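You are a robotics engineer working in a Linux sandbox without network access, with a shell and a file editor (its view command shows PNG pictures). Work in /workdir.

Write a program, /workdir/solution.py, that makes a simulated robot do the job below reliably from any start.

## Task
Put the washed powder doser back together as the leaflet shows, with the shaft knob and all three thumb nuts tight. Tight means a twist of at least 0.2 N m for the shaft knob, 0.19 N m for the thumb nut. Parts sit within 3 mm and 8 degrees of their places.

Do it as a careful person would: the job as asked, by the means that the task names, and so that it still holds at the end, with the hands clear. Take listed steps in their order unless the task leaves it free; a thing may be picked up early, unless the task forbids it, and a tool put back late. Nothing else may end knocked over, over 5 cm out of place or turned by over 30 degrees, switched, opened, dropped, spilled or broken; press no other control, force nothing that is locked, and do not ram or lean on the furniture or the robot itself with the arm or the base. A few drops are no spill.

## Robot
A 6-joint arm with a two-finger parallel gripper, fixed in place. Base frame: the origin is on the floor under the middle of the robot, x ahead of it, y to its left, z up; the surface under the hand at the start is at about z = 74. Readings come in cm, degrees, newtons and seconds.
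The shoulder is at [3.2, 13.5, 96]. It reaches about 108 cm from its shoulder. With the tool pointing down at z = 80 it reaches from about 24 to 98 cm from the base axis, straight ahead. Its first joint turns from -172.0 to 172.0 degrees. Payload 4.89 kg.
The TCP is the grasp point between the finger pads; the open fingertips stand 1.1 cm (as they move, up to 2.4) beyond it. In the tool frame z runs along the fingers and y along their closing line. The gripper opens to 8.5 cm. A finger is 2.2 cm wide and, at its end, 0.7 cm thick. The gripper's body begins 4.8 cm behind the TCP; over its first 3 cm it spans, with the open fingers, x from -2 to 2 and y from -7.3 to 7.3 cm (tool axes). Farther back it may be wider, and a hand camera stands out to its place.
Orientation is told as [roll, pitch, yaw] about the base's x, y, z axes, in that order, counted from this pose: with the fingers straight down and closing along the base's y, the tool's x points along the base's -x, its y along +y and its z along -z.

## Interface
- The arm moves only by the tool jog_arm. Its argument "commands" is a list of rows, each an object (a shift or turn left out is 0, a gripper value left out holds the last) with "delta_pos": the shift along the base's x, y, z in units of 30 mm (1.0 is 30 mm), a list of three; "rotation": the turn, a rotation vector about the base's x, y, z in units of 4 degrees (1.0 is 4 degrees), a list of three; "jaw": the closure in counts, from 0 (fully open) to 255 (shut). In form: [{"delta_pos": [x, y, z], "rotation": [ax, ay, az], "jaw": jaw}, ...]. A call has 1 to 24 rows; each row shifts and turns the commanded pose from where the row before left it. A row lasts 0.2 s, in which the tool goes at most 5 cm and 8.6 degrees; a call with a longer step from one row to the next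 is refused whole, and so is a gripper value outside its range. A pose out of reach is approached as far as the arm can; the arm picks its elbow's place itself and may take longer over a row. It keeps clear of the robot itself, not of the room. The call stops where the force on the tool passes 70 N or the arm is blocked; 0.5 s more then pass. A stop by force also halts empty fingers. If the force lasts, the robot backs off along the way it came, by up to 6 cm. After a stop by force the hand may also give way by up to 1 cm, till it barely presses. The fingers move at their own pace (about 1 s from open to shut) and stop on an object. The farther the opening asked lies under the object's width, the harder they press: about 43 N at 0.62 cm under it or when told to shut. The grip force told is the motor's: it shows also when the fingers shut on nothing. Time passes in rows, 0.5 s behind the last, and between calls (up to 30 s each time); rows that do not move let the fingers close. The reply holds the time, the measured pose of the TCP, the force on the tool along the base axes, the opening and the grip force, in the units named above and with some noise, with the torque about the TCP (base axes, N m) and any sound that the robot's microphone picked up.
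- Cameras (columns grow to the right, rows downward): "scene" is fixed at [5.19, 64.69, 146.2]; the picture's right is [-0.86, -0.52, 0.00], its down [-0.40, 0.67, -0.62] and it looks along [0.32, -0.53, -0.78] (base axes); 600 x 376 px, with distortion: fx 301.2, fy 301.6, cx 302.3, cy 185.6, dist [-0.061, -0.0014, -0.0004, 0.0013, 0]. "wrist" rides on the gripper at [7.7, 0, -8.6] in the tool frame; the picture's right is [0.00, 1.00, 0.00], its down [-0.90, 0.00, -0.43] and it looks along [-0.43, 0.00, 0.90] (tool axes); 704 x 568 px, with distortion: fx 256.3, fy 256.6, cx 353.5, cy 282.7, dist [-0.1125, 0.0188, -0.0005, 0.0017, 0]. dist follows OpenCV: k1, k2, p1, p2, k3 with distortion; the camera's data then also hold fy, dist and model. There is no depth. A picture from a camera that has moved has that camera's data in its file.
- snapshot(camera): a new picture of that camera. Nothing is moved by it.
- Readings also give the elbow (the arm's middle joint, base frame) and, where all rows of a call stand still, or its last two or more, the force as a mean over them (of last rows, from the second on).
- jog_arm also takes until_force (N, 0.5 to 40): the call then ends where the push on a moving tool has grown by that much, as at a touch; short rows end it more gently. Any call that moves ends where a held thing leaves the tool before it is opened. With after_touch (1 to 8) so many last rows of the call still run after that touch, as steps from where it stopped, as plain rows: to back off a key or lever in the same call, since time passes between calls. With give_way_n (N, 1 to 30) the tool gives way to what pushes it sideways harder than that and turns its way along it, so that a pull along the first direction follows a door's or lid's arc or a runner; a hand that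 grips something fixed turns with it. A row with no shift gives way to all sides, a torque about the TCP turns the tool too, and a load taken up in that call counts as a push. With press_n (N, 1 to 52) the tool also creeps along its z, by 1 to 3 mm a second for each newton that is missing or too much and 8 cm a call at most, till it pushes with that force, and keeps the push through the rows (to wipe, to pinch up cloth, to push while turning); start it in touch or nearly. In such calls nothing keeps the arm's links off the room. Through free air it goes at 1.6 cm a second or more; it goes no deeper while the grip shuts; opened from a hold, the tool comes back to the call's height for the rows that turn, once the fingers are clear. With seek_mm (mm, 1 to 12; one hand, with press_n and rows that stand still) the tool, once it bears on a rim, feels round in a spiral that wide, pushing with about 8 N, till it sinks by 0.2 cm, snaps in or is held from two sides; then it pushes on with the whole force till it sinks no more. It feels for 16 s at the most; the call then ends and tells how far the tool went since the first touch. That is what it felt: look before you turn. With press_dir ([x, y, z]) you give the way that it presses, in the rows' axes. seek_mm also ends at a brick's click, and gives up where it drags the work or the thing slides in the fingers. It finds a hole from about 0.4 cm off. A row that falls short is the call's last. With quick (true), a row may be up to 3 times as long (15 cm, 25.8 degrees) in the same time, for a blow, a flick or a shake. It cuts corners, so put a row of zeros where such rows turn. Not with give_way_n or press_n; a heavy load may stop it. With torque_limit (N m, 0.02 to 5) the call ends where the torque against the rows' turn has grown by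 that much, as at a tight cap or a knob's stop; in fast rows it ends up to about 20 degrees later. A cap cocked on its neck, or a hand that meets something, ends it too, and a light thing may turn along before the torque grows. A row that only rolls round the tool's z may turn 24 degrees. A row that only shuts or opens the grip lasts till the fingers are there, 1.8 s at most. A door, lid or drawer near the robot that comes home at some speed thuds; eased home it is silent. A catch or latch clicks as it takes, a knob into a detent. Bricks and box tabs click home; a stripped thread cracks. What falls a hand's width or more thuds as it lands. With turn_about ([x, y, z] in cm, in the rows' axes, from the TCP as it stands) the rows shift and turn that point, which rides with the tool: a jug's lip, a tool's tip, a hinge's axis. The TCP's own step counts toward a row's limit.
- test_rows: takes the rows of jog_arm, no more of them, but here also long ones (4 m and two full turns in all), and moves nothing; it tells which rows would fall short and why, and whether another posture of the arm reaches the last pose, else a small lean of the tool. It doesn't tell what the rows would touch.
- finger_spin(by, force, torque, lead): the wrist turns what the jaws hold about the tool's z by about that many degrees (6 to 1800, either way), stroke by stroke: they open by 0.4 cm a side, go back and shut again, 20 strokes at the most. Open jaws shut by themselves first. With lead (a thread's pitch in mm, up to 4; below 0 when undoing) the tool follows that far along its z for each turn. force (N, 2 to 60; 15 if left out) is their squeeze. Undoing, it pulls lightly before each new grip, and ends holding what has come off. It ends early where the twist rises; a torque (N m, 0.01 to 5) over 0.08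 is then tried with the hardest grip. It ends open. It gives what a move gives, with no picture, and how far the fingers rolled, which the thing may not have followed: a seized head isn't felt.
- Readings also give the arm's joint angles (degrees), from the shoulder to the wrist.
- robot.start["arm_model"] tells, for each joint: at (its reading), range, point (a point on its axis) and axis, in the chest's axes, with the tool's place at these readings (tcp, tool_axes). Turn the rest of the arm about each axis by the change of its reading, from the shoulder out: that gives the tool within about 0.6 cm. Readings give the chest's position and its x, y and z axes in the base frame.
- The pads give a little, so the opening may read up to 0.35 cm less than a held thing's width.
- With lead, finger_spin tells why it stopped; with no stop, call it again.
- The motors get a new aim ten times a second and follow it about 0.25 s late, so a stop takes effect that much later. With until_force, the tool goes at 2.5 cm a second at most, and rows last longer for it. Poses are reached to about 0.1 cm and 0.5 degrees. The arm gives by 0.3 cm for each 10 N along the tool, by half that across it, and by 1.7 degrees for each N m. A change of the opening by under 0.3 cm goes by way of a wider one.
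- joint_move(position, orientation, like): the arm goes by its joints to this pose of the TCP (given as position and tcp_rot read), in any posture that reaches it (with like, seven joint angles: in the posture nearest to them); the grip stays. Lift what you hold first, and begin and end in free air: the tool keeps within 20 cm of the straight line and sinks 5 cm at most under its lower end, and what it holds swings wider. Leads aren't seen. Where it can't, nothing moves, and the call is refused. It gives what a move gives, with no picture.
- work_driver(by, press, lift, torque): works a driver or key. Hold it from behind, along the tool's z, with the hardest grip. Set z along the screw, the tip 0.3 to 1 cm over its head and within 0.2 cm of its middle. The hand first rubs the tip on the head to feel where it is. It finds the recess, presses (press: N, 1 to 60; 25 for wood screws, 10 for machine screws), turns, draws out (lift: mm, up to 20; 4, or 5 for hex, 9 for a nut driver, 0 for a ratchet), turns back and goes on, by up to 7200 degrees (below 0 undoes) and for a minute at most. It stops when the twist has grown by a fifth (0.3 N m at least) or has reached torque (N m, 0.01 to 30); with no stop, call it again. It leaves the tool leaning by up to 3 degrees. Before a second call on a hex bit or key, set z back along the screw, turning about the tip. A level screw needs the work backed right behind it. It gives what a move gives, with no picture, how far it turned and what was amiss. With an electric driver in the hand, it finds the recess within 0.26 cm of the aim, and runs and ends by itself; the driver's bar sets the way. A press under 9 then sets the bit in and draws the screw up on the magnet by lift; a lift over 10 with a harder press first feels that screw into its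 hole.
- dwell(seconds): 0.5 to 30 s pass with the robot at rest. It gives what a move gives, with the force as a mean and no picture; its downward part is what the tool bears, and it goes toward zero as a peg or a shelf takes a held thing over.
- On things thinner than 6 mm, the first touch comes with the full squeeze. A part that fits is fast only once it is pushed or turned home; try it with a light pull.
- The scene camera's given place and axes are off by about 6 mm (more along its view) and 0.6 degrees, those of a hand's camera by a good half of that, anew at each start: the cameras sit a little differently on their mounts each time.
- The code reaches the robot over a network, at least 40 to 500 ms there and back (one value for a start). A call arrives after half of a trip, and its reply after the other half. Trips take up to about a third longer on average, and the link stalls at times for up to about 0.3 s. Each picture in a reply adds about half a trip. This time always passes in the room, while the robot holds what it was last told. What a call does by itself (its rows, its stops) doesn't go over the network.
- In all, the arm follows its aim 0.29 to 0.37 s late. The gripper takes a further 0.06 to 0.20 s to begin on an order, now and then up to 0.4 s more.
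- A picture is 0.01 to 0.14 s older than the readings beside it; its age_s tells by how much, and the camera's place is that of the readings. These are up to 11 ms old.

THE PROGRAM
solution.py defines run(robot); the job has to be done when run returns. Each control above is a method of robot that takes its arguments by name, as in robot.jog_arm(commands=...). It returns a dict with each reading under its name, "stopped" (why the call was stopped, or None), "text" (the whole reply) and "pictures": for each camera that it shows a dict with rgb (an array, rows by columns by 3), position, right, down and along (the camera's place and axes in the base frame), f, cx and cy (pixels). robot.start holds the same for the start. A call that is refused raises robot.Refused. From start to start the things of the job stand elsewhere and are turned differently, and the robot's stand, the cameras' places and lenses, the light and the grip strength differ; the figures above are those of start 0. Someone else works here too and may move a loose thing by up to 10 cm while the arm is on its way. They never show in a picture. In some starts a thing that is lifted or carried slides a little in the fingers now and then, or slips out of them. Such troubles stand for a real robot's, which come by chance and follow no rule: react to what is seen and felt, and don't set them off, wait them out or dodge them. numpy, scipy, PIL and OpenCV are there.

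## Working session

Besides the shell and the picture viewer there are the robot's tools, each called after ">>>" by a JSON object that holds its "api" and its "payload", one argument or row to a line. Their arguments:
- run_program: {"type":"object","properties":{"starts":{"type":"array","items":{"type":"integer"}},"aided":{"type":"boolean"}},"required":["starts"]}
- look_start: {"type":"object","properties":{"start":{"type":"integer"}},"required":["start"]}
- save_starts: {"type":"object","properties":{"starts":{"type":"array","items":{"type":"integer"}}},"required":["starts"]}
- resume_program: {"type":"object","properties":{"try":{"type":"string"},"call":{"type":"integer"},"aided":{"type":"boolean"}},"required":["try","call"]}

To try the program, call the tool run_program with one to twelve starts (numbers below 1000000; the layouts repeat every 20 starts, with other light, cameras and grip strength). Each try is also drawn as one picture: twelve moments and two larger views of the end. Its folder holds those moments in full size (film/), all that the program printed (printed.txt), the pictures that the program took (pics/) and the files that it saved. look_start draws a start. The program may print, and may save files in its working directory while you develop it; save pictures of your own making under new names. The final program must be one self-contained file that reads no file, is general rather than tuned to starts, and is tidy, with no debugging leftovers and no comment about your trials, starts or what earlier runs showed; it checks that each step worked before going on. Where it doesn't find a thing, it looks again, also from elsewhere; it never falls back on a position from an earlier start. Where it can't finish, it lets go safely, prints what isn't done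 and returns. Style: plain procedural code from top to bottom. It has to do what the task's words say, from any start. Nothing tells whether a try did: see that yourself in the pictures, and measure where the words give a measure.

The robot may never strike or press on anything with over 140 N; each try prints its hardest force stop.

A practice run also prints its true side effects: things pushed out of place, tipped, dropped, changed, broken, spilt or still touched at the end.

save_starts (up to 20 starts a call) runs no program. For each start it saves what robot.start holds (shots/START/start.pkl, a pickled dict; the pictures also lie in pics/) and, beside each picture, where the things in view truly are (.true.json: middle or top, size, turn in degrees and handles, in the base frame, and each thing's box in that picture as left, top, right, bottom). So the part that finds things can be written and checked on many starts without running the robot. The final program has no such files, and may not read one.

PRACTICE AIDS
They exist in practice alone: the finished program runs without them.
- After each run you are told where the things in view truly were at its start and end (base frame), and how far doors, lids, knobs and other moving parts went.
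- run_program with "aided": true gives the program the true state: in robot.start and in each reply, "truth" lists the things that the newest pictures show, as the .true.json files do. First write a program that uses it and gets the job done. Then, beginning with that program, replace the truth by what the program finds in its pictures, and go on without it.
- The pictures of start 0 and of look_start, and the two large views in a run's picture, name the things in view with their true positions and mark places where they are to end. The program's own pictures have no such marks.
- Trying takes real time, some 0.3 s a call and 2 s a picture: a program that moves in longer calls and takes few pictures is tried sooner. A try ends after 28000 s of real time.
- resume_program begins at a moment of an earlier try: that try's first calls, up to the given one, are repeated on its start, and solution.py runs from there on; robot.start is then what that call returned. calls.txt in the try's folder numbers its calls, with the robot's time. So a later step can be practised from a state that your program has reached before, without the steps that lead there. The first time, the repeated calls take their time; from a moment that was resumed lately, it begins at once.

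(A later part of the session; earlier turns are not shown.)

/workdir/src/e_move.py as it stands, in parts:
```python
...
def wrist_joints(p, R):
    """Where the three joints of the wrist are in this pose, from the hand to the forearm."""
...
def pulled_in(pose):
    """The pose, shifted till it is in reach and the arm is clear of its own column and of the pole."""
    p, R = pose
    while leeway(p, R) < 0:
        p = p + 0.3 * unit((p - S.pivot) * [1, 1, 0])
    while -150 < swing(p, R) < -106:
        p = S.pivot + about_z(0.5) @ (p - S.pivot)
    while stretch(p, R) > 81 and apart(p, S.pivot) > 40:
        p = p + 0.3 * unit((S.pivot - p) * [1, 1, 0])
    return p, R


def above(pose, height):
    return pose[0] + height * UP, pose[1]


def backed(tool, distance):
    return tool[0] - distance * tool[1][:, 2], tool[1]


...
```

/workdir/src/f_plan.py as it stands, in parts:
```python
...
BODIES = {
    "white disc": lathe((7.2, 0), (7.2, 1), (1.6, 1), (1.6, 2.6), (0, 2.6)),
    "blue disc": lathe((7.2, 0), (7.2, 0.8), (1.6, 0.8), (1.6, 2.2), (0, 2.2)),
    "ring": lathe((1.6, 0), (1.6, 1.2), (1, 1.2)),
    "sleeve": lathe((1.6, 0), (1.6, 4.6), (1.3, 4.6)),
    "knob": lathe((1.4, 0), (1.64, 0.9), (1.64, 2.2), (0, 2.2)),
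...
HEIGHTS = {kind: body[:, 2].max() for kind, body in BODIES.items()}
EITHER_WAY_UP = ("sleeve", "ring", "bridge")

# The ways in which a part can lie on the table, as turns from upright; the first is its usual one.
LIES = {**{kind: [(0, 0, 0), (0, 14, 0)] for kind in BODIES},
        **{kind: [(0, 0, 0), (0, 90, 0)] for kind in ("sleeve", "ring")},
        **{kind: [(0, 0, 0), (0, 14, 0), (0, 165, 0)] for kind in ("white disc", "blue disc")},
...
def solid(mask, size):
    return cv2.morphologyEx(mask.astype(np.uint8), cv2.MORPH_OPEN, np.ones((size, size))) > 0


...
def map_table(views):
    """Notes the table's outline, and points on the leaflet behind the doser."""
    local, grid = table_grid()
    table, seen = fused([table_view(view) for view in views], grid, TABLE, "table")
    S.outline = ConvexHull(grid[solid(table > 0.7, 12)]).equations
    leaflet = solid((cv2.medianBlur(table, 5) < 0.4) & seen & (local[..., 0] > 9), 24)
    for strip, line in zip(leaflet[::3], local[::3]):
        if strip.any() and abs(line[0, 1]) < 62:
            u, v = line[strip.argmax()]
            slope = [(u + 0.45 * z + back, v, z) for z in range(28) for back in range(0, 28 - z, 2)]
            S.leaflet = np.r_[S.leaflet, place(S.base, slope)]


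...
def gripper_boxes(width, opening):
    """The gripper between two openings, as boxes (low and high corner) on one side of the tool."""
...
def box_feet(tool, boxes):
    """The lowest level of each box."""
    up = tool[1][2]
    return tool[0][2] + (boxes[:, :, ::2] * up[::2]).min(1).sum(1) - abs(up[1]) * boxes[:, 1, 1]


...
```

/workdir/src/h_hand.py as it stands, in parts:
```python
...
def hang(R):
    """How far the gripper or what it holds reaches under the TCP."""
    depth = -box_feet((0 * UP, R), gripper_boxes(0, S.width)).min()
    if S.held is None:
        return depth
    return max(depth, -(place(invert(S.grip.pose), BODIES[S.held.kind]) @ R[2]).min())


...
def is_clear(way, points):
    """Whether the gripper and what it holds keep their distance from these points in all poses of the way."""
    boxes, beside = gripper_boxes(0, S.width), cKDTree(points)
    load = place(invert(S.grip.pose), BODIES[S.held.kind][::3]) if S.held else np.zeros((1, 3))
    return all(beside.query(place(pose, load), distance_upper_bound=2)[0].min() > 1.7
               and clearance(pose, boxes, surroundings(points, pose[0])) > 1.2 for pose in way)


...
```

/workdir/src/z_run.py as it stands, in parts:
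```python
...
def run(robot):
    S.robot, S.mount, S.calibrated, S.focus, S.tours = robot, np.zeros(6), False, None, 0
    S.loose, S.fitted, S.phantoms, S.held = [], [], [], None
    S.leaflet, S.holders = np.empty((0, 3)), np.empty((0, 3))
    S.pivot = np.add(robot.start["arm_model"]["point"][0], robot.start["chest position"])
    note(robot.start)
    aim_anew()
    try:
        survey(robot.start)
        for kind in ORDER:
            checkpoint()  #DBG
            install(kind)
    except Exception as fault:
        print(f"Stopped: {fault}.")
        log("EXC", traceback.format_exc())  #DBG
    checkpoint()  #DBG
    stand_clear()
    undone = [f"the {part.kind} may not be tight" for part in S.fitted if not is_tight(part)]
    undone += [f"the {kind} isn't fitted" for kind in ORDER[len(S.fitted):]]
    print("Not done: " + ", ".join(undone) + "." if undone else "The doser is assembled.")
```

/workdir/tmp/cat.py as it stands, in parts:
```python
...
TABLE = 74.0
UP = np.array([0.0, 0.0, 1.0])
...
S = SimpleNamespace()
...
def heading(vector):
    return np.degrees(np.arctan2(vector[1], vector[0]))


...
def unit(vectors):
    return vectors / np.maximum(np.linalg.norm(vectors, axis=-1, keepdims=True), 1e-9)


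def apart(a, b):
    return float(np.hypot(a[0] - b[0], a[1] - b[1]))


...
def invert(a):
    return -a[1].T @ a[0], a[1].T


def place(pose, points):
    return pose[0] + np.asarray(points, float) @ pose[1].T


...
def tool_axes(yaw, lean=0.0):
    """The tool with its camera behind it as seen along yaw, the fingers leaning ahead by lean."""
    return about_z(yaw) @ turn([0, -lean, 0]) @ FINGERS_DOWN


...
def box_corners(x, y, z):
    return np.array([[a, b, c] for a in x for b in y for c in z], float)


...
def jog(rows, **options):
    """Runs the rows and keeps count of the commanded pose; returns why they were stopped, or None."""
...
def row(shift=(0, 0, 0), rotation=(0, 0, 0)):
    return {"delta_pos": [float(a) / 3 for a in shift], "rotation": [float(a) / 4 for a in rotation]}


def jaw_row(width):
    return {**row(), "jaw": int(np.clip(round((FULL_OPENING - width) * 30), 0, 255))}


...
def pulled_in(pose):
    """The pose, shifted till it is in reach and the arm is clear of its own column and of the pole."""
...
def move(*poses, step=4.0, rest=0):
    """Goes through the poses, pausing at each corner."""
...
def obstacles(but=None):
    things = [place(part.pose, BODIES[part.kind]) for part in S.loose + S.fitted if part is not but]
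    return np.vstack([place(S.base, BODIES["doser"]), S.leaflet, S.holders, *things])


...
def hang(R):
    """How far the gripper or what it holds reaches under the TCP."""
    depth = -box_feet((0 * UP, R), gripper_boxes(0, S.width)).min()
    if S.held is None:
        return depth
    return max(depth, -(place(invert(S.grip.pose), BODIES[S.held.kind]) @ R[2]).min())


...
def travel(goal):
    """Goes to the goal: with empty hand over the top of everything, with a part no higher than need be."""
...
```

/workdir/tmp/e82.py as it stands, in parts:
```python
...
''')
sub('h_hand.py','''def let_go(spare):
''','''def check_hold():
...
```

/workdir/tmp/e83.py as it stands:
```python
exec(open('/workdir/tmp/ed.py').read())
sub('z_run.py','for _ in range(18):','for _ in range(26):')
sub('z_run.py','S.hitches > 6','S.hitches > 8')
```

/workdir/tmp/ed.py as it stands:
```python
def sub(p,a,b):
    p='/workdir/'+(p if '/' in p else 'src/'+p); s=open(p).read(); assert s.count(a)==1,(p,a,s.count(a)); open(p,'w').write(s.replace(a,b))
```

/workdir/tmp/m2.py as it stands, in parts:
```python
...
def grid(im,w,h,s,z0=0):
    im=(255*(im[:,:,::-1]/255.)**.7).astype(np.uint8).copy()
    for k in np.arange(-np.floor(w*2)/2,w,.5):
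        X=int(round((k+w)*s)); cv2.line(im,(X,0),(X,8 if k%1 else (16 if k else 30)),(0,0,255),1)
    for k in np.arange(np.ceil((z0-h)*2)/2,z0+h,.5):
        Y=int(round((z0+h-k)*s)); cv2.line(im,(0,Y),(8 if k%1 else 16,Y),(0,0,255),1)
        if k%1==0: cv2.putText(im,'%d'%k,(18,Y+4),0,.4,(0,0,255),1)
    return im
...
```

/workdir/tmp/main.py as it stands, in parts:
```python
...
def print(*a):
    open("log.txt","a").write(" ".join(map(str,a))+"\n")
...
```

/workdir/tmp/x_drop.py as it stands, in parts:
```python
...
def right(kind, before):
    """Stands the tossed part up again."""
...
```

View /workdir/tmp/w3.png

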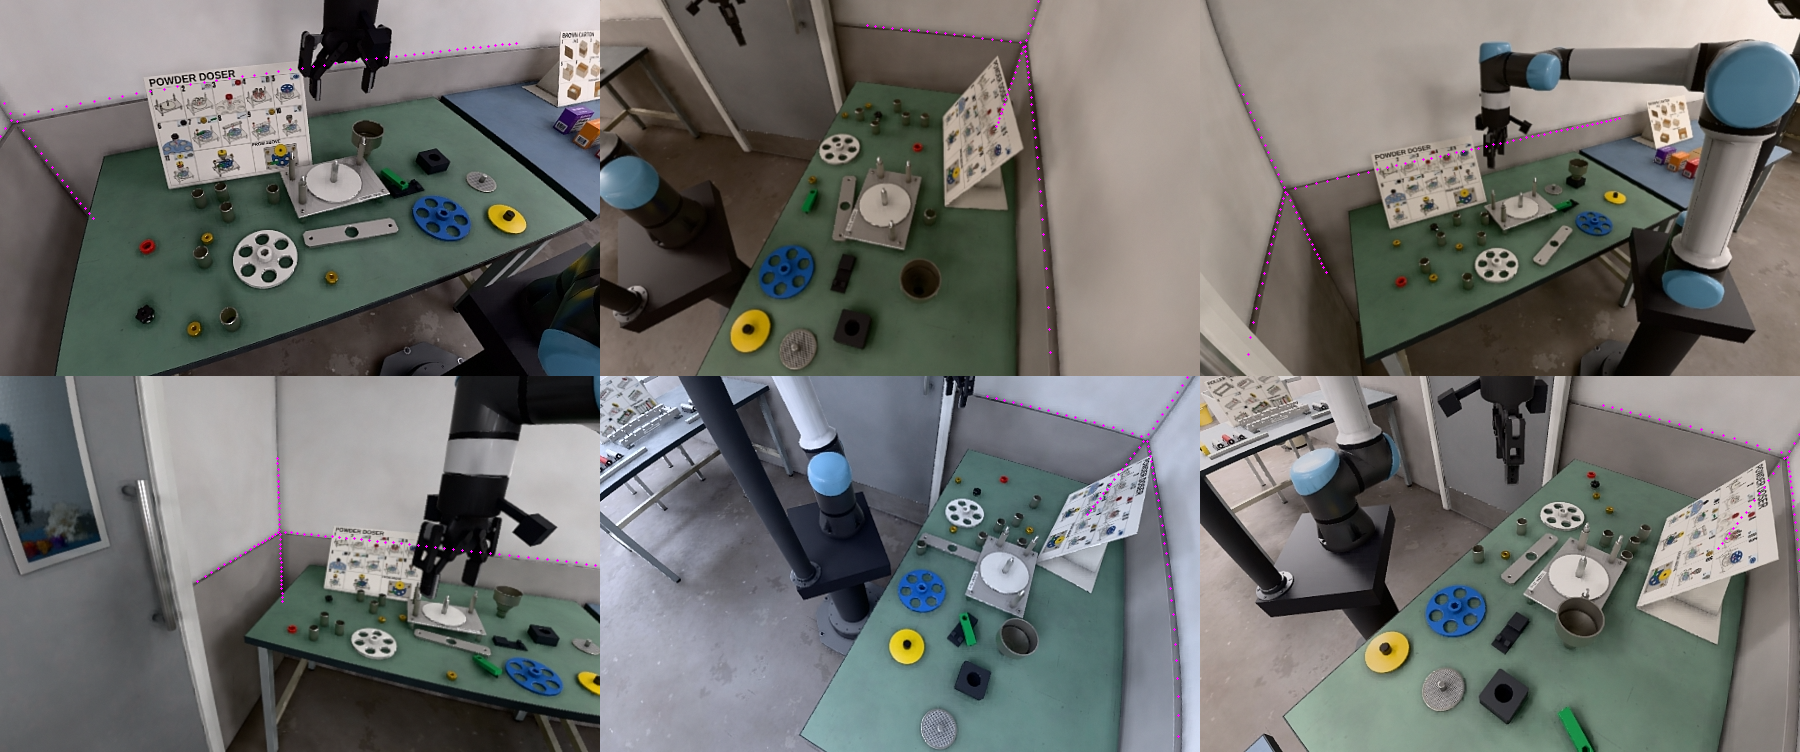

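```bash
cd /workdir && grep -n "reachable(" src/*.py && python3 - <<'E'
import sys; sys.path.insert(0,'tmp')
exec(open('tmp/ed.py').read())
print(open('tmp/ed.py').read())
E
ls tmp/x_*.py; cat tmp/x_low.py
```

```text
src/e_move.py:88:def reachable(p, R):
src/f_plan.py:183:    if not (reachable(*tool) and reachable(*above(tool, headroom))):
def sub(p,a,b):
    p='/workdir/'+(p if '/' in p else 'src/'+p); s=open(p).read(); assert s.count(a)==1,(p,a,s.count(a)); open(p,'w').write(s.replace(a,b))

tmp/x_body.py
tmp/x_drop.py
tmp/x_fault.py
tmp/x_flip.py
tmp/x_low.py
# harness: each part is let fall once while it is lowered onto its seat, and the fingers shut again
_put, _advance = put, advance
ARMED=[None]; DONE=set(); RNG=[None]
def put(seat):
    if RNG[0] is None: RNG[0]=np.random.default_rng(int(abs(S.base[0][0]*10000)))
    n=len(S.fitted)
    ARMED[0]=S.held.kind if n not in DONE and n not in (3,4,5,6) else None
    DONE.add(n)
    _put(seat)
def advance(way, length, force, pace=0.5):
    if ARMED[0] and way[2] < -0.99 and S.held:
        kind, ARMED[0] = ARMED[0], None
        first = 0.7 + RNG[0].uniform(0.25, 0.85) * (0.5 if kind in SCREWED else ENTRIES[kind])
        if _advance(way, first, force, pace): return True
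        jog([jaw_row(S.width + 0.5), row(), row()]); jog([jaw_row(0)])
        log("TOSSED", kind, round(first, 1), S.width)
        return True if S.width < 0.1 else _advance(way, length - first, force, pace)
    return _advance(way, length, force, pace)
```

```bash
cd /workdir && python3 - <<'E'
exec(open('tmp/ed.py').read())
sub('e_move.py','''def reachable(p, R):
''','''def load():
    """Points on the held part, in the tool's frame."""
    return place(invert(S.grip.pose), BODIES[S.held.kind]) if S.held else np.zeros((1, 3))


def wall_push(p, R):
    """The shift that takes the wrist, the hand and its load off the walls; zero where they are clear."""
    links, camera = box_corners((-2, 2), (-7.3, 7.3), (-8, -4)), box_corners((-5.6, 10.2), (-2, 2), (-14, -8))
    joints, hand, push = wrist_joints(p, R), place((p, R), np.r_[links, camera, load()]), 0 * UP
    for way, limit in S.walls:
        push += way * min(0, limit - (joints @ way).max() - 7.5, limit - (hand @ way).max() - 1)
    return push


def reachable(p, R):
''')
sub('e_move.py','''    """The pose, shifted till it is in reach and the arm is clear of its own column and of the pole."""
    p, R = pose
''','''    """The pose, shifted till it is in reach and the arm is clear of its own column, the pole and the walls."""
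    p, R = pose
''')
sub('e_move.py','''        p = p + 0.3 * unit((S.pivot - p) * [1, 1, 0])
    return p, R
''','''        p = p + 0.3 * unit((S.pivot - p) * [1, 1, 0])
    return p + wall_push(p, R), R
''')
sub('f_plan.py','''    if not (reachable(*tool) and reachable(*above(tool, headroom))):
        return -np.inf
''','''    if not (reachable(*tool) and reachable(*above(tool, headroom))):
        return -np.inf
    if wall_push(*tool).any() or wall_push(*backed(tool, 8)).any():
        return -np.inf
''')
sub('f_plan.py','''    """Notes the table's outline, and points on the leaflet behind the doser."""''','''    """Notes the table's outline, the room around it, and points on the leaflet behind the doser."""''')
sub('f_plan.py','''    S.outline = ConvexHull(grid[solid(table > 0.7, 12)]).equations
''','''    top = grid[solid(table > 0.7, 12)]
    S.outline = ConvexHull(top).equations
    for side, room in ROOM_BEYOND_TABLE:
        way = S.base[1] @ side
        S.walls.append((way, (top @ way[:2]).max() + room))
''')
sub('f_plan.py','''EITHER_WAY_UP = ("sleeve", "ring", "bridge")
''','''EITHER_WAY_UP = ("sleeve", "ring", "bridge")

# The free room beyond the table's sides, which are told in the doser's frame: a wall stands right behind it.
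ROOM_BEYOND_TABLE = (((1, 0, 0), 1), ((0, 1, 0), 15), ((0, -1, 0), 22))
''')
sub('h_hand.py','''    depth = -box_feet((0 * UP, R), gripper_boxes(0, S.width)).min()
    if S.held is None:
        return depth
    return max(depth, -(place(invert(S.grip.pose), BODIES[S.held.kind]) @ R[2]).min())
''','''    return -min(box_feet((0 * UP, R), gripper_boxes(0, S.width)).min(), (load() @ R[2]).min())
''')
sub('h_hand.py','''    boxes, beside = gripper_boxes(0, S.width), cKDTree(points)
    load = place(invert(S.grip.pose), BODIES[S.held.kind][::3]) if S.held else np.zeros((1, 3))
    return all(beside.query(place(pose, load), distance_upper_bound=2)[0].min() > 1.7
''','''    boxes, beside, carried = gripper_boxes(0, S.width), cKDTree(points), load()[::3]
    return all(beside.query(place(pose, carried), distance_upper_bound=2)[0].min() > 1.7
''')
sub('z_run.py','''    S.loose, S.fitted, S.phantoms, S.held = [], [], [], None
''','''    S.loose, S.fitted, S.phantoms, S.walls, S.held = [], [], [], [], None
''')
E
cat tmp/x_drop.py; cat build.sh
```

```text
NAMES={'white dosing disc':'white disc','blue dosing disc':'blue disc','dosing sleeve':'sleeve','spacer ring':'ring','powder wiper':'wiper','hopper bridge':'bridge','steel hopper':'hopper','lump screen':'screen','hopper lid':'lid','shaft knob':'knob','thumb nut':'nut'}
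def begin(robot):
    S.robot, S.mount, S.calibrated, S.focus, S.tours = robot, np.zeros(6), False, None, 0
    S.loose, S.fitted, S.held, S.leaflet, S.holders = [], [], None, np.empty((0, 3)), np.empty((0, 3))
    S.hitches, S.tried, S.phantoms = 0, [], []
    S.pivot = np.add(robot.start["arm_model"]["point"][0], robot.start["chest position"])
    note(robot.start); aim_anew(); survey(robot.start); checkpoint()
    return np.random.default_rng(int(abs(S.base[0][0] * 1000)))
def toss(kind, rng, near=22):
    parts = [p for p in S.loose if p.kind == kind and standing(p.pose) and not hasattr(p, "tossed")]
    if not parts: return None
    part = parts[rng.integers(len(parts))]
    rating, grip = best_of(ranked(part, upright_grips(kind, LEANS), obstacles(part)))
    if rating < 0.2: return None
    take(part, grip)
    z = TABLE + 14.7 + hang(S.R) + (8 if kind in ("screen", "lid") else 0)
    move((np.r_[S.aim[0][:2], z], S.aim[1]), step=2.5)
    rows = rows_between(S.aim, (np.r_[S.base[0][:2], z], about_z(rng.uniform(-60, 60)) @ tool_axes(heading(S.base[0] - S.pivot))), 2.5)
    k = int(rng.integers(0, max(1, min(3, int((apart(S.p, S.base[0]) - near) / 2.5)))))
    rows = rows[:k + 3]
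    rows[k] = {**rows[k], "jaw": jaw_row(S.width + 1.5)["jaw"]}
    jog(rows + [row()] * 5)
    S.held = None; S.focus = np.r_[S.p[:2], TABLE]
    log("TOSSED", kind, S.p.round(1))
    return part
def truth_near(kind, p):
    c = [t for t in TRUTH if NAMES.get(t["name"]) == kind]
    t = min(c, key=lambda t: apart(t["centre"], p)) if c else None
    return t and {k: t[k] for k in t if k in ("centre", "size", "tilt", "turn", "rpy", "turn_deg")}
def right(kind, before):
    """Stands the tossed part up again."""
    troubled, hitches = True, 0
    for _ in range(9):
        try:
            if troubled: regroup(kind, 99)
            troubled = False
            new = [p for p in S.loose if p.kind == kind and not any(p is q for q in before)]
            if not new:
                look_again(tour(), S.base[0], 66)
                new = [p for p in S.loose if p.kind == kind and not any(p is q for q in before)]
            if not new: log("RESULT", kind, "lost"); return
            part = new[0]
            log("NOW", kind, middle_of(part).round(2), "tilt", round(tilt_of(part.pose[1])), truth_near(kind, middle_of(part)))
            if standing(part.pose):
                log("RESULT", kind, "standing", hitches); return
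            checkpoint()
            rating, grip, pose = plan_detour(part, None)
            log("detour", round(rating, 2))
            if grip is None: log("RESULT", kind, "no grip"); return
            take(part, grip); lay_down(pose)
        except (Hitch, S.robot.Refused) as hitch:
            log("HITCH", kind, hitch, S.p.round(1), S.width); hitches += 1; troubled = True
    log("RESULT", kind, "gave up")
def main(robot):
    rng = begin(robot)
    for kind in KINDS:
        try:
            before = list(S.loose)
            if toss(kind, rng) is None: continue
        except (Hitch, S.robot.Refused) as hitch:
            log("HITCH in toss", kind, hitch)
        right(kind, before)
    stand_clear()
MAIN[0] = main
#!/bin/bash
# usage: build.sh [extra.py] | build.sh final
cd /workdir
if [ "$1" = final ]; then cat src/*.py | grep -v '#DBG$' > solution.py
else cat src/*.py tmp/dbg.py $1 > solution.py
fi
python3 -m py_compile solution.py
```

```bash
cd /workdir && python3 - <<'E'
s=open('tmp/x_drop.py').read()
s=s.replace("S.hitches, S.tried, S.phantoms = 0, [], []","S.hitches, S.tried, S.phantoms, S.walls = 0, [], [], []")
a=s.index("    z = TABLE + 14.7"); b=s.index("    S.held = None; S.focus")
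s=s[:a]+'''    known = cKDTree(obstacles()[:, :2])
    spots = [place(S.base, (rng.uniform(20, 33), rng.uniform(-45, -14), 0)) for _ in range(300)]
    spots = [q for q in spots if apart(q, S.pivot) < 86]
    spot = max(spots[:25], key=lambda q: known.query(q[:2])[0])
    R = tool_axes(heading(spot - S.pivot), 45)
    travel(pulled_in((spot + (hang(R) + 2.5) * UP, R)))
    jog([jaw_row(S.width + 1.5)] + [row()] * 5)
    move(pulled_in(above(S.aim, 10)))
'''+s[b:]
s="KINDS=['wiper','sleeve','nut','knob','ring','lid']\n"+s
s=s.replace('        right(kind, before)\n','        S.tried = []; right(kind, before); print(LAST[0])\n')
open('tmp/x_wall.py','w').write(s)
E
./build.sh tmp/x_wall.py && sed -n 1,32p tmp/x_wall.py | tail -22
```

```text
    parts = [p for p in S.loose if p.kind == kind and standing(p.pose) and not hasattr(p, "tossed")]
    if not parts: return None
    part = parts[rng.integers(len(parts))]
    rating, grip = best_of(ranked(part, upright_grips(kind, LEANS), obstacles(part)))
    if rating < 0.2: return None
    take(part, grip)
    known = cKDTree(obstacles()[:, :2])
    spots = [place(S.base, (rng.uniform(20, 33), rng.uniform(-45, -14), 0)) for _ in range(300)]
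    spots = [q for q in spots if apart(q, S.pivot) < 86]
    spot = max(spots[:25], key=lambda q: known.query(q[:2])[0])
    R = tool_axes(heading(spot - S.pivot), 45)
    travel(pulled_in((spot + (hang(R) + 2.5) * UP, R)))
    jog([jaw_row(S.width + 1.5)] + [row()] * 5)
    move(pulled_in(above(S.aim, 10)))
    S.held = None; S.focus = np.r_[S.p[:2], TABLE]
    log("TOSSED", kind, S.p.round(1))
    return part
def truth_near(kind, p):
    c = [t for t in TRUTH if NAMES.get(t["name"]) == kind]
    t = min(c, key=lambda t: apart(t["centre"], p)) if c else None
    return t and {k: t[k] for k in t if k in ("centre", "size", "tilt", "turn", "rpy", "turn_deg")}
def right(kind, before):
```

>>> {"api": "run_program", "payload": {
  "starts": [4,0,8],
  "aided": true
}}

```text
start 4: the program ran to its end; ended at 1093 s after 437 calls; force stops 0; side effects: none; picture: runs/032_start4/film.png
truly, at the start (base frame, cm): white dosing disc middle [35.7, 39.1, 75.3], turned -68.0 degrees; blue dosing disc middle [35.4, -3.8, 75.1], turned 8.0 degrees; dosing sleeve middle [65.3, 53.1, 76.3], turned -155.0 degrees; dosing sleeve middle [65.0, 36.8, 76.3], turned -173.0 degrees; dosing sleeve middle [44.9, 54.3, 76.3], turned 68.0 degrees; dosing sleeve middle [64.7, 23.1, 76.3], turned 32.0 degrees; dosing sleeve middle [63.0, 46.8, 76.3], turned -168.0 degrees; dosing sleeve middle [54.1, 62.5, 76.3], turned -157.0 degrees; spacer ring middle [50.6, 42.3, 74.6], turned -14.0 degrees; powder wiper middle [31.5, -19.5, 75.1], turned -75.0 degrees; hopper bridge middle [36.1, 14.6, 74.5], turned 0.0 degrees; steel hopper middle [78.1, 1.0, 79.6], turned -81.0 degrees; lump screen middle [61.6, -35.8, 75.5], turned 0.0 degrees; hopper lid middle [33.6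, -33.0, 75.5], turned -42.0 degrees; shaft knob middle [47.6, 60.0, 75.1], turned 170.0 degrees; thumb nut middle [34.2, 24.6, 74.8], turned -159.0 degrees
truly, at the end (base frame, cm): white dosing disc middle [35.7, 39.1, 75.3], turned -68.0 degrees; blue dosing disc middle [35.4, -3.8, 75.1], turned 8.0 degrees; dosing sleeve middle [88.8, -14.5, 76.3], turned 164.0 degrees; dosing sleeve middle [65.0, 36.8, 76.3], turned -173.0 degrees; dosing sleeve middle [44.9, 54.3, 76.3], turned 68.0 degrees; dosing sleeve middle [64.7, 23.1, 76.3], turned 32.0 degrees; dosing sleeve middle [63.0, 46.8, 76.3], turned -168.0 degrees; dosing sleeve middle [54.1, 62.5, 76.3], turned -157.0 degrees; spacer ring middle [90.9, -24.0, 74.6], turned -102.0 degrees; powder wiper middle [74.6, -21.1, 75.1], turned 90.0 degrees; hopper bridge middle [36.1, 14.6, 74.5], turned 0.0 degrees; steel hopper middle [78.1, 1.6, 79.6], turned -80.0 degrees; lump screen middle [61.6, -35.8, 75.5], turned 0.0 degrees; hopper lid middle [84.9, -9.5, 75.5], turned 27.0 degrees; shaft knob middle [48.0, -33.0, 75.1], turned -143.0 degrees; thumb nut middle [34.2, 24.6, 74.8], turned -159.0 degrees
RESULT wiper standing 2
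RESULT sleeve standing 0
RESULT nut lost
RESULT knob standing 0
RESULT ring standing 0
RESULT lid standing 0

start 0: the program ran to its end; ended at 630 s after 271 calls; force stops 0; side effects: none; picture: runs/032_start0/film.png
truly, at the start (base frame, cm): white dosing disc middle [39.6, 47.3, 75.3], turned -94.0 degrees; blue dosing disc middle [36.7, 1.8, 75.1], turned 87.0 degrees; dosing sleeve middle [27.4, 56.7, 76.3], turned 74.0 degrees; dosing sleeve middle [42.5, 60.5, 76.3], turned 53.0 degrees; dosing sleeve middle [61.1, 54.0, 76.3], turned -167.0 degrees; dosing sleeve middle [53.8, 53.5, 76.3], turned -54.0 degrees; dosing sleeve middle [56.3, 41.1, 76.3], turned 133.0 degrees; dosing sleeve middle [60.7, 59.9, 76.3], turned -114.0 degrees; spacer ring middle [50.6, 73.3, 74.6], turned 169.0 degrees; powder wiper middle [51.7, 7.1, 75.6], turned 11.0 degrees; hopper bridge middle [39.6, 26.0, 74.5], turned -98.0 degrees; steel hopper middle [64.3, 10.4, 79.6], turned -153.0 degrees; lump screen middle [43.9, -18.2, 75.5], turned -1.0 degrees; hopper lid middle [30.4, -14.2, 75.5], turned 2.0 degrees; shaft knob middle [33.6, 72.8, 75.1], turned 75.0 degrees; thumb nut middle [48.3, 59.3, 74.8], turned 4.0 degrees
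truly, at the end (base frame, cm): white dosing disc middle [39.6, 47.3, 75.3], turned -94.0 degrees; blue dosing disc middle [36.7, 1.8, 75.1], turned 87.0 degrees; dosing sleeve middle [84.1, -2.6, 76.3], turned 12.0 degrees; dosing sleeve middle [42.5, 60.5, 76.3], turned 53.0 degrees; dosing sleeve middle [61.1, 54.0, 76.3], turned -167.0 degrees; dosing sleeve middle [53.8, 53.5, 76.3], turned -54.0 degrees; dosing sleeve middle [56.3, 41.1, 76.3], turned 133.0 degrees; dosing sleeve middle [60.7, 59.9, 76.3], turned -114.0 degrees; spacer ring middle [81.5, 8.3, 74.6], turned 152.0 degrees; powder wiper middle [71.3, -18.3, 75.1], turned -16.0 degrees; hopper bridge middle [39.6, 26.0, 74.5], turned -98.0 degrees; steel hopper middle [51.0, 3.1, 77.6], turned -23.0 degrees; lump screen middle [43.9, -18.2, 75.5], turned -1.0 degrees; hopper lid middle [88.2, -16.3, 75.5], turned 64.0 degrees; shaft knob middle [31.9, 78.6, 75.1], turned 72.0 degrees; thumb nut middle [48.3, 59.3, 74.8], turned 4.0 degrees
RESULT wiper standing 0
RESULT sleeve standing 0
RESULT nut standing 0
RESULT knob standing 0
RESULT ring standing 0
RESULT lid standing 0

start 8: the program ran to its end; ended at 433 s after 173 calls; force stops 0; side effects: none; picture: runs/032_start8/film.png
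truly, at the start (base frame, cm): white dosing disc middle [49.6, -7.1, 75.3], turned 142.0 degrees; blue dosing disc middle [22.5, -34.3, 75.1], turned -139.0 degrees; dosing sleeve middle [61.0, -19.1, 76.3], turned 108.0 degrees; dosing sleeve middle [67.9, -29.6, 76.3], turned 104.0 degrees; dosing sleeve middle [67.3, 0.1, 76.3], turned 111.0 degrees; dosing sleeve middle [74.3, -2.6, 76.3], turned -126.0 degrees; dosing sleeve middle [63.7, 7.9, 76.3], turned 25.0 degrees; dosing sleeve middle [66.4, -14.6, 76.3], turned -163.0 degrees; spacer ring middle [75.3, -19.8, 74.6], turned -6.0 degrees; powder wiper middle [33.6, -45.0, 75.4], turned -62.0 degrees; hopper bridge middle [35.0, -24.0, 74.5], turned -20.0 degrees; steel hopper middle [46.8, -61.9, 79.6], turned -50.0 degrees; lump screen middle [5.6, -56.3, 75.5], turned 49.0 degrees; hopper lid middle [8.9, -43.2, 75.5], turned -56.0 degrees; shaft knob middle [67.8, 18.8, 75.1], turned 172.0 degrees; thumb nut middle [68.8, 10.7, 74.8], turned -142.0 degrees
truly, at the end (base frame, cm): white dosing disc middle [49.6, -7.1, 75.3], turned 142.0 degrees; blue dosing disc middle [22.5, -34.3, 75.1], turned -139.0 degrees; dosing sleeve middle [61.0, -19.1, 76.3], turned 108.0 degrees; dosing sleeve middle [67.9, -29.6, 76.3], turned 104.0 degrees; dosing sleeve middle [67.3, 0.1, 76.3], turned 111.0 degrees; dosing sleeve middle [74.3, -2.6, 76.3], turned -126.0 degrees; dosing sleeve middle [63.7, 7.9, 76.3], turned 25.0 degrees; dosing sleeve middle [74.3, -14.5, 76.3], turned -162.0 degrees; spacer ring middle [18.0, -75.0, 74.6], turned -67.0 degrees; powder wiper middle [33.6, -45.0, 75.4], turned -62.0 degrees; hopper bridge middle [35.0, -24.0, 74.5], turned -20.0 degrees; steel hopper middle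 [46.7, -61.9, 79.6], turned -50.0 degrees; lump screen middle [5.6, -56.3, 75.5], turned 49.0 degrees; hopper lid middle [50.9, -74.1, 75.5], turned -10.0 degrees; shaft knob middle [43.8, -77.6, 75.1], turned 73.0 degrees; thumb nut middle [32.8, -84.0, 74.8], turned 122.0 degrees
RESULT sleeve standing 0
RESULT nut standing 0
RESULT knob standing 0
RESULT ring standing 0
RESULT lid standing 0
```

```bash
cd /workdir && cat tmp/lg.sh; for s in 4 0; do echo == $s; grep -v "steady\|remeasure\|\] down\|\] shut\|\] grip" runs/032_start$s/log.txt | grep -v "recognise.* 0\.[0-3][0-9]*$\|recognise.* -[0-9.]*$" | cut -c1-210; done; grep -c "blocked" runs/032_start*/trace.txt
```

```text
#!/bin/bash
# lg.sh run start from to : log lines ; tr for trace
awk -v a=$3 -v b=$4 '{n=substr($1,2)+0; if(n>=a&&n<=b)print}' /workdir/runs/$1_start$2/log.txt | grep -v -E "steady|CHECK| step | stroke " | cut -c1-${5:-150}
== 4
[3 t4 p1] doser 0.73
[29 t46 p14] base [54.03 15.   74.  ] -0.02 [ 0.225  0.24  -0.463  0.03  -0.082 -0.109] 0.86
[29 t46 p14] missed {}
[29 t46 p14] CHECKPOINT 0
[29 t46 p14] take wiper [ 31.6 -19.6  75. ] tilt 13 grip [-0.83  0.    2.84] 2.2 lean 2
[50 t98 p19] TOSSED wiper [ 77.7 -22.3  90.9]
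[57 t112 p22] recognise wiper [ 82.  -24.9  74. ] -> [ 82.  -25.7  74.9] tilt 54 0.79
[64 t134 p25] recognise wiper [ 82.  -25.7  74.9] -> [ 82.  -25.8  74.8] tilt 47 0.74
[64 t134 p25] missed {}
[64 t134 p25] NOW wiper [ 82.04 -25.75  74.79] tilt 47 {'centre': [82.0, -25.7, 74.9], 'size': [8.7, 2.2, 2.4], 'tilt': 51}
[64 t134 p25] CHECKPOINT 0
[64 t134 p25] detour 0.96
[64 t134 p25] take wiper [ 82.  -25.8  74.8] tilt 47 grip [-2.56 -1.23  1.76] 2.38 lean 42
[82 t174 p30] HITCH wiper the move ended early (stopped in row 14: the held thing left the tool; the commanded pose is now the measured one) [ 78.4 -25.2  86.1] 0.01
[90 t189 p33] recognise wiper [ 74.2 -22.7  74. ] -> [ 74.  -22.5  75.2] tilt 179 0.88
[97 t212 p36] recognise wiper [ 74.  -22.5  75.2] -> [ 74.  -22.5  75.2] tilt 180 0.81
[97 t212 p36] missed {}
[97 t212 p36] NOW wiper [ 74.01 -22.47  75.19] tilt 180 {'centre': [73.9, -22.4, 75.2], 'size': [8.7, 2.2, 2.4], 'tilt': 180}
[97 t212 p36] CHECKPOINT 0
[97 t212 p36] detour 0.59
[97 t212 p36] take wiper [ 74.  -22.5  75.2] tilt 180 grip [-2.9   0.02 -1.47] 2.21 lean 42
[114 t246 p41] HITCH wiper it slipped out of the fingers [ 74.  -19.6  80. ] 0.01
[123 t266 p44] recognise wiper [ 74.  -22.5  74. ] -> [ 74.2 -22.4  75.2] tilt 179 0.91
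[130 t288 p47] recognise wiper [ 74.2 -22.4  75.2] -> [ 74.2 -22.4  75.2] tilt 179 0.87
[130 t288 p47] missed {}
[130 t288 p47] NOW wiper [ 74.22 -22.45  75.22] tilt 179 {'centre': [74.2, -22.4, 75.2], 'size': [8.7, 2.2, 2.4], 'tilt': 180}
[130 t288 p47] CHECKPOINT 0
[130 t288 p47] detour 0.24
[130 t288 p47] take wiper [ 74.2 -22.4  75.2] tilt 179 grip [-3.38  0.02 -1.49] 2.21 lean 35
[149 t331 p52] laid wiper [ 74.7 -21.2  78.4] tilt 90 [ 0.02 -0.1   0.04] 2.2
[158 t352 p55] recognise wiper [ 74.7 -21.2  78.4] -> [ 74.8 -21.4  78.4] tilt 90 0.93
[158 t352 p55] NOW wiper [ 74.81 -21.37  78.42] tilt 90 {'centre': [74.8, -21.3, 78.3], 'size': [8.7, 2.2, 2.4], 'tilt': 90}
[158 t352 p55] CHECKPOINT 0
[158 t352 p55] detour 0.81
[158 t352 p55] take wiper [ 74.8 -21.4  78.4] tilt 90 grip [-0.06  0.    2.07] 2.2 lean 35
[177 t397 p60] laid wiper [ 75.  -20.9  75.1] tilt 14 [-0.29 -0.23  0.03] 2.21
[185 t416 p63] recognise wiper [ 75.  -20.9  75.1] -> [ 74.6 -21.1  75. ] tilt 13 0.77
[185 t416 p63] NOW wiper [ 74.65 -21.06  75.04] tilt 13 {'centre': [74.6, -21.1, 75.1], 'size': [8.7, 2.2, 2.4], 'tilt': 13}
[185 t416 p63] RESULT wiper standing 2
[185 t416 p63] take sleeve [65.3 53.1 74. ] tilt 0 grip [0.   0.   5.64] 3.2 lean 0
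[202 t458 p66] TOSSED sleeve [ 84.2 -15.4  91.6]
[209 t472 p69] recognise sleeve [ 88.8 -14.5  76.3] -> [ 88.8 -14.5  76.2] tilt 1 0.92
[216 t494 p72] recognise sleeve [ 88.8 -14.5  76.2] -> [ 88.8 -14.5  76.2] tilt 179 0.83
[216 t494 p72] missed {}
[216 t494 p72] NOW sleeve [ 88.83 -14.45  76.3 ] tilt 0 {'centre': [88.8, -14.5, 76.3], 'size': [3.2, 3.2, 4.6], 'tilt': 0}
[216 t494 p72] RESULT sleeve standing 0
[216 t494 p72] take nut [51.6 34.3 74. ] tilt 0 grip [0.   0.   2.85] 2.4 lean 0
[222 t506 p74] HITCH in toss nut it isn't where it was
[229 t521 p77] missed {'nut': 1}
[247 t554 p86] missed {'nut': 1}
[253 t578 p89] comb nut 0.16 [43.9 11.2 75.1] 98
[260 t623 p92] comb nut 0.38 [59.4 33.8 75.4] 104
[276 t677 p100] missed {'nut': 1}
[276 t677 p100] RESULT nut lost
[276 t677 p100] take knob [47.6 60.  74. ] tilt 0 grip [0.   0.   3.22] 3.4 lean 0
[292 t720 p103] TOSSED knob [ 83.6 -26.3  90.1]
[299 t734 p106] recognise knob [51.4 -3.1 75.1] -> [51.6 -3.8 75.7] tilt 39 0.74
[306 t760 p109] recognise knob [ 58.6 -16.3  75.1] -> [ 58.9 -16.6  75.7] tilt 70 0.41
[306 t760 p109] recognise knob [ 81.6 -31.5  76.6] -> [ 81.5 -31.5  75. ] tilt 179 0.88
[313 t787 p112] recognise knob [ 81.5 -31.5  75. ] -> [ 81.5 -31.5  75. ] tilt 179 0.86
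[313 t787 p112] missed {'nut': 1}
[313 t787 p112] NOW knob [ 81.48 -31.46  75.03] tilt 179 {'centre': [81.4, -31.4, 75.1], 'size': [3.4, 3.2, 2.2], 'tilt': 180}
[313 t787 p112] CHECKPOINT 0
[313 t787 p112] detour 0.68
[313 t787 p112] take knob [ 81.5 -31.4  76.1] tilt 179 grip [ 0.65 -1.13 -0.3 ] 3.4 lean 55
[333 t832 p117] laid knob [ 47.2 -32.1  75.6] tilt 90 [-0.1   0.07  0.04] 3.39
[341 t852 p120] recognise knob [ 47.9 -32.9  75.6] -> [ 47.5 -33.1  75.6] tilt 90 0.9
[341 t852 p120] NOW knob [ 47.52 -33.09  75.63] tilt 90 {'centre': [47.5, -33.0, 75.6], 'size': [3.4, 3.2, 2.2], 'tilt': 90}
[341 t852 p120] CHECKPOINT 0
[341 t852 p120] detour 1.05
[341 t852 p120] take knob [ 46.8 -32.2  75.6] tilt 90 grip [-0.91 -0.01  2.85] 3.4 lean 56
[359 t893 p125] laid knob [ 48. -33.  74.] tilt 0 [ 0.08 -0.02  0.13] 3.41
[367 t912 p128] recognise knob [ 48.  -33.   75.1] -> [ 48.1 -33.1  75.2] tilt 1 0.9
[367 t912 p128] NOW knob [ 48.11 -33.04  75.1 ] tilt 0 {'centre': [48.0, -33.0, 75.1], 'size': [3.4, 3.2, 2.2], 'tilt': 0}
[367 t912 p128] RESULT knob standing 0
[367 t912 p128] take ring [50.6 42.3 74. ] tilt 0 grip [0.   0.   2.54] 3.2 lean 0
[384 t953 p131] TOSSED ring [ 84.6 -24.6  89.3]
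[391 t967 p134] recognise ring [ 90.8 -24.   74.6] -> [ 90.9 -24.   74.6] tilt 3 0.91
[398 t988 p137] recognise ring [ 90.9 -24.   74.6] -> [ 90.9 -24.   74.6] tilt 1 0.95
[398 t988 p137] missed {'nut': 1}
[398 t988 p137] NOW ring [ 90.94 -24.    74.6 ] tilt 0 {'centre': [90.9, -24.0, 74.6], 'size': [3.2, 3.0, 1.2], 'tilt': 180}
[398 t988 p137] RESULT ring standing 0
[398 t988 p137] take lid [ 33.6 -33.   74. ] tilt 0 grip [ 0.   -0.    3.76] 2.1 lean 0
[414 t1023 p140] TOSSED lid [82.4 -8.9 92.5]
[421 t1037 p143] gone hopper [78.2  1.  74. ]
[421 t1037 p143] recognise lid [84.9 -9.4 75.6] -> [85.  -9.5 75.5] tilt 0 0.89
[428 t1055 p146] recognise lid [85.  -9.5 75.5] -> [85.  -9.5 75.5] tilt 0 0.9
[428 t1055 p146] recognise hopper [78.1  1.5 79.6] -> [78.2  1.7 79.7] tilt 0 0.92
[435 t1086 p149] recognise hopper [78.2  1.7 79.7] -> [78.2  1.6 79.6] tilt 0 0.89
[435 t1086 p149] missed {'nut': 1}
[435 t1086 p149] NOW lid [84.97 -9.51 75.55] tilt 0 {'centre': [84.9, -9.5, 75.5], 'size': [9.4, 9.4, 3.1], 'tilt': 0}
[435 t1086 p149] RESULT lid standing 0
== 0
[3 t4 p1] doser 0.83
[29 t46 p14] base [54. 25. 74.] 0.04 [-0.046  0.317  0.447 -0.128  0.043 -0.293] 0.8
[29 t46 p14] missed {}
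[29 t46 p14] CHECKPOINT 0
[29 t46 p14] take wiper [51.7  7.1 75.5] tilt 5 grip [1.   0.   2.66] 2.2 lean 5
[49 t94 p19] TOSSED wiper [ 75.1 -17.9  92.2]
[56 t108 p22] recognise wiper [ 71.2 -18.2  74. ] -> [ 71.3 -18.3  75.1] tilt 13 0.98
[63 t131 p25] recognise wiper [ 71.3 -18.3  75.1] -> [ 71.3 -18.3  75. ] tilt 13 0.87
[63 t131 p25] missed {}
[63 t131 p25] NOW wiper [ 71.32 -18.28  75.05] tilt 13 {'centre': [71.3, -18.3, 75.1], 'size': [8.7, 2.2, 2.4], 'tilt': 13}
[63 t131 p25] RESULT wiper standing 0
[63 t131 p25] take sleeve [27.4 56.7 74. ] tilt 0 grip [0.   0.   5.64] 3.2 lean 0
[80 t172 p28] TOSSED sleeve [79.5 -2.5 91.3]
[87 t187 p31] recognise sleeve [84.1 -2.7 76.3] -> [84.2 -2.6 76.3] tilt 1 0.78
[94 t208 p34] recognise sleeve [84.2 -2.6 76.3] -> [84.2 -2.6 76.2] tilt 179 0.86
[94 t208 p34] missed {}
[94 t208 p34] NOW sleeve [84.2  -2.59 76.3 ] tilt 0 {'centre': [84.1, -2.6, 76.3], 'size': [3.2, 3.2, 4.6], 'tilt': 0}
[94 t208 p34] RESULT sleeve standing 0
[94 t208 p34] take nut [30.  35.1 74. ] tilt 0 grip [0.   0.   2.85] 2.4 lean 0
[110 t243 p37] TOSSED nut [82.   8.9 89. ]
[117 t258 p40] gone hopper [64.3 10.4 74. ]
[117 t258 p40] recognise nut [88.  10.4 74.8] -> [88.  10.5 75.3] tilt 89 0.92
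[124 t279 p43] recognise nut [88.  10.5 75.3] -> [88.  10.6 75.2] tilt 89 0.89
[124 t279 p43] recognise hopper [54.4 -0.  79.6] -> [51.8  2.9 78.3] tilt 84 0.64
[124 t279 p43] recognise hopper [53.4  8.7 79.6] -> [52.9  8.6 79.1] tilt 95 0.4
[124 t279 p43] recognise hopper [48.   2.9 78. ] -> [49.3  0.8 80.6] tilt 163 0.45
[124 t279 p43] recognise hopper [52.8  6.9 79.5] -> [51.8  7.1 78.9] tilt 93 0.46
[131 t307 p46] recognise hopper [51.8  2.9 78.3] -> [51.   3.  77.7] tilt 67 0.7
[131 t307 p46] missed {}
[131 t307 p46] NOW nut [88.04 10.56 75.2 ] tilt 89 {'centre': [48.3, 59.3, 74.8], 'size': [2.5, 2.4, 1.6], 'tilt': 0}
[131 t307 p46] CHECKPOINT 0
[131 t307 p46] detour -0.2
[131 t307 p46] take nut [87.3 11.  75.2] tilt 89 grip [-1.92 -0.5   0.65] 2.28 lean 18
[150 t347 p51] laid nut [78.  12.8 75.2] tilt 89 [-0.01  0.19 -0.  ] 1.59
[158 t366 p54] recognise nut [78.  12.  75.2] -> [78.3 12.2 75.2] tilt 90 0.95
[158 t366 p54] NOW nut [78.32 12.2  75.21] tilt 90 {'centre': [48.3, 59.3, 74.8], 'size': [2.5, 2.4, 1.6], 'tilt': 0}
[158 t366 p54] CHECKPOINT 0
[158 t366 p54] detour 0.65
[158 t366 p54] take nut [78.6 12.9 75.2] tilt 90 grip [-1.34 -0.02  2.55] 2.4 lean 49
[179 t414 p59] laid nut [78. 12. 74.] tilt 0 [ 0.07  0.03 -0.03] 2.54
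[188 t435 p62] recognise nut [78.  12.  74.8] -> [78.1 12.1 74.8] tilt 3 0.82
[188 t435 p62] NOW nut [78.14 12.04 74.8 ] tilt 0 {'centre': [48.3, 59.3, 74.8], 'size': [2.5, 2.4, 1.6], 'tilt': 0}
[188 t435 p62] RESULT nut standing 0
[188 t435 p62] take knob [33.6 72.8 74. ] tilt 0 grip [0.   0.   3.22] 3.4 lean 0
[194 t449 p64] HITCH in toss knob it isn't where it was
[201 t464 p67] recognise knob [31.9 78.6 75.1] -> [31.9 78.6 75.1] tilt 3 0.84
[208 t486 p70] recognise knob [31.9 78.6 75.1] -> [31.9 78.6 75.1] tilt 2 0.81
[208 t486 p70] missed {}
[208 t486 p70] NOW knob [31.94 78.56 75.1 ] tilt 0 {'centre': [31.9, 78.6, 75.1], 'size': [3.4, 3.2, 2.2], 'tilt': 0}
[208 t486 p70] RESULT knob standing 0
[208 t486 p70] take ring [50.6 73.3 74. ] tilt 0 grip [0.   0.   2.54] 3.2 lean 0
[225 t525 p73] TOSSED ring [75.   2.1 89.2]
[232 t540 p76] recognise ring [81.5  8.4 74.6] -> [81.5  8.3 74.7] tilt 6 0.86
[239 t560 p79] recognise ring [81.5  8.3 74.7] -> [81.5  8.3 74.6] tilt 1 0.94
[239 t560 p79] missed {}
[239 t560 p79] NOW ring [81.51  8.28 74.6 ] tilt 0 {'centre': [81.5, 8.3, 74.6], 'size': [3.2, 3.0, 1.2], 'tilt': 0}
[239 t560 p79] RESULT ring standing 0
[239 t560 p79] take lid [ 30.4 -14.2  74. ] tilt 0 grip [ 0.09 -0.15  3.94] 2.1 lean 12
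[255 t592 p82] TOSSED lid [ 85.4 -16.   92.7]
[262 t606 p85] recognise lid [ 88.2 -16.4  75.6] -> [ 88.2 -16.3  75.6] tilt 1 0.87
[269 t625 p88] recognise lid [ 88.2 -16.3  75.6] -> [ 88.2 -16.3  75.5] tilt 1 0.86
[269 t625 p88] missed {}
[269 t625 p88] NOW lid [ 88.18 -16.35  75.55] tilt 0 {'centre': [88.2, -16.3, 75.5], 'size': [9.4, 9.4, 3.1], 'tilt': 0}
[269 t625 p88] RESULT lid standing 0
runs/032_start0/trace.txt:0
runs/032_start4/trace.txt:0
runs/032_start8/trace.txt:1
```

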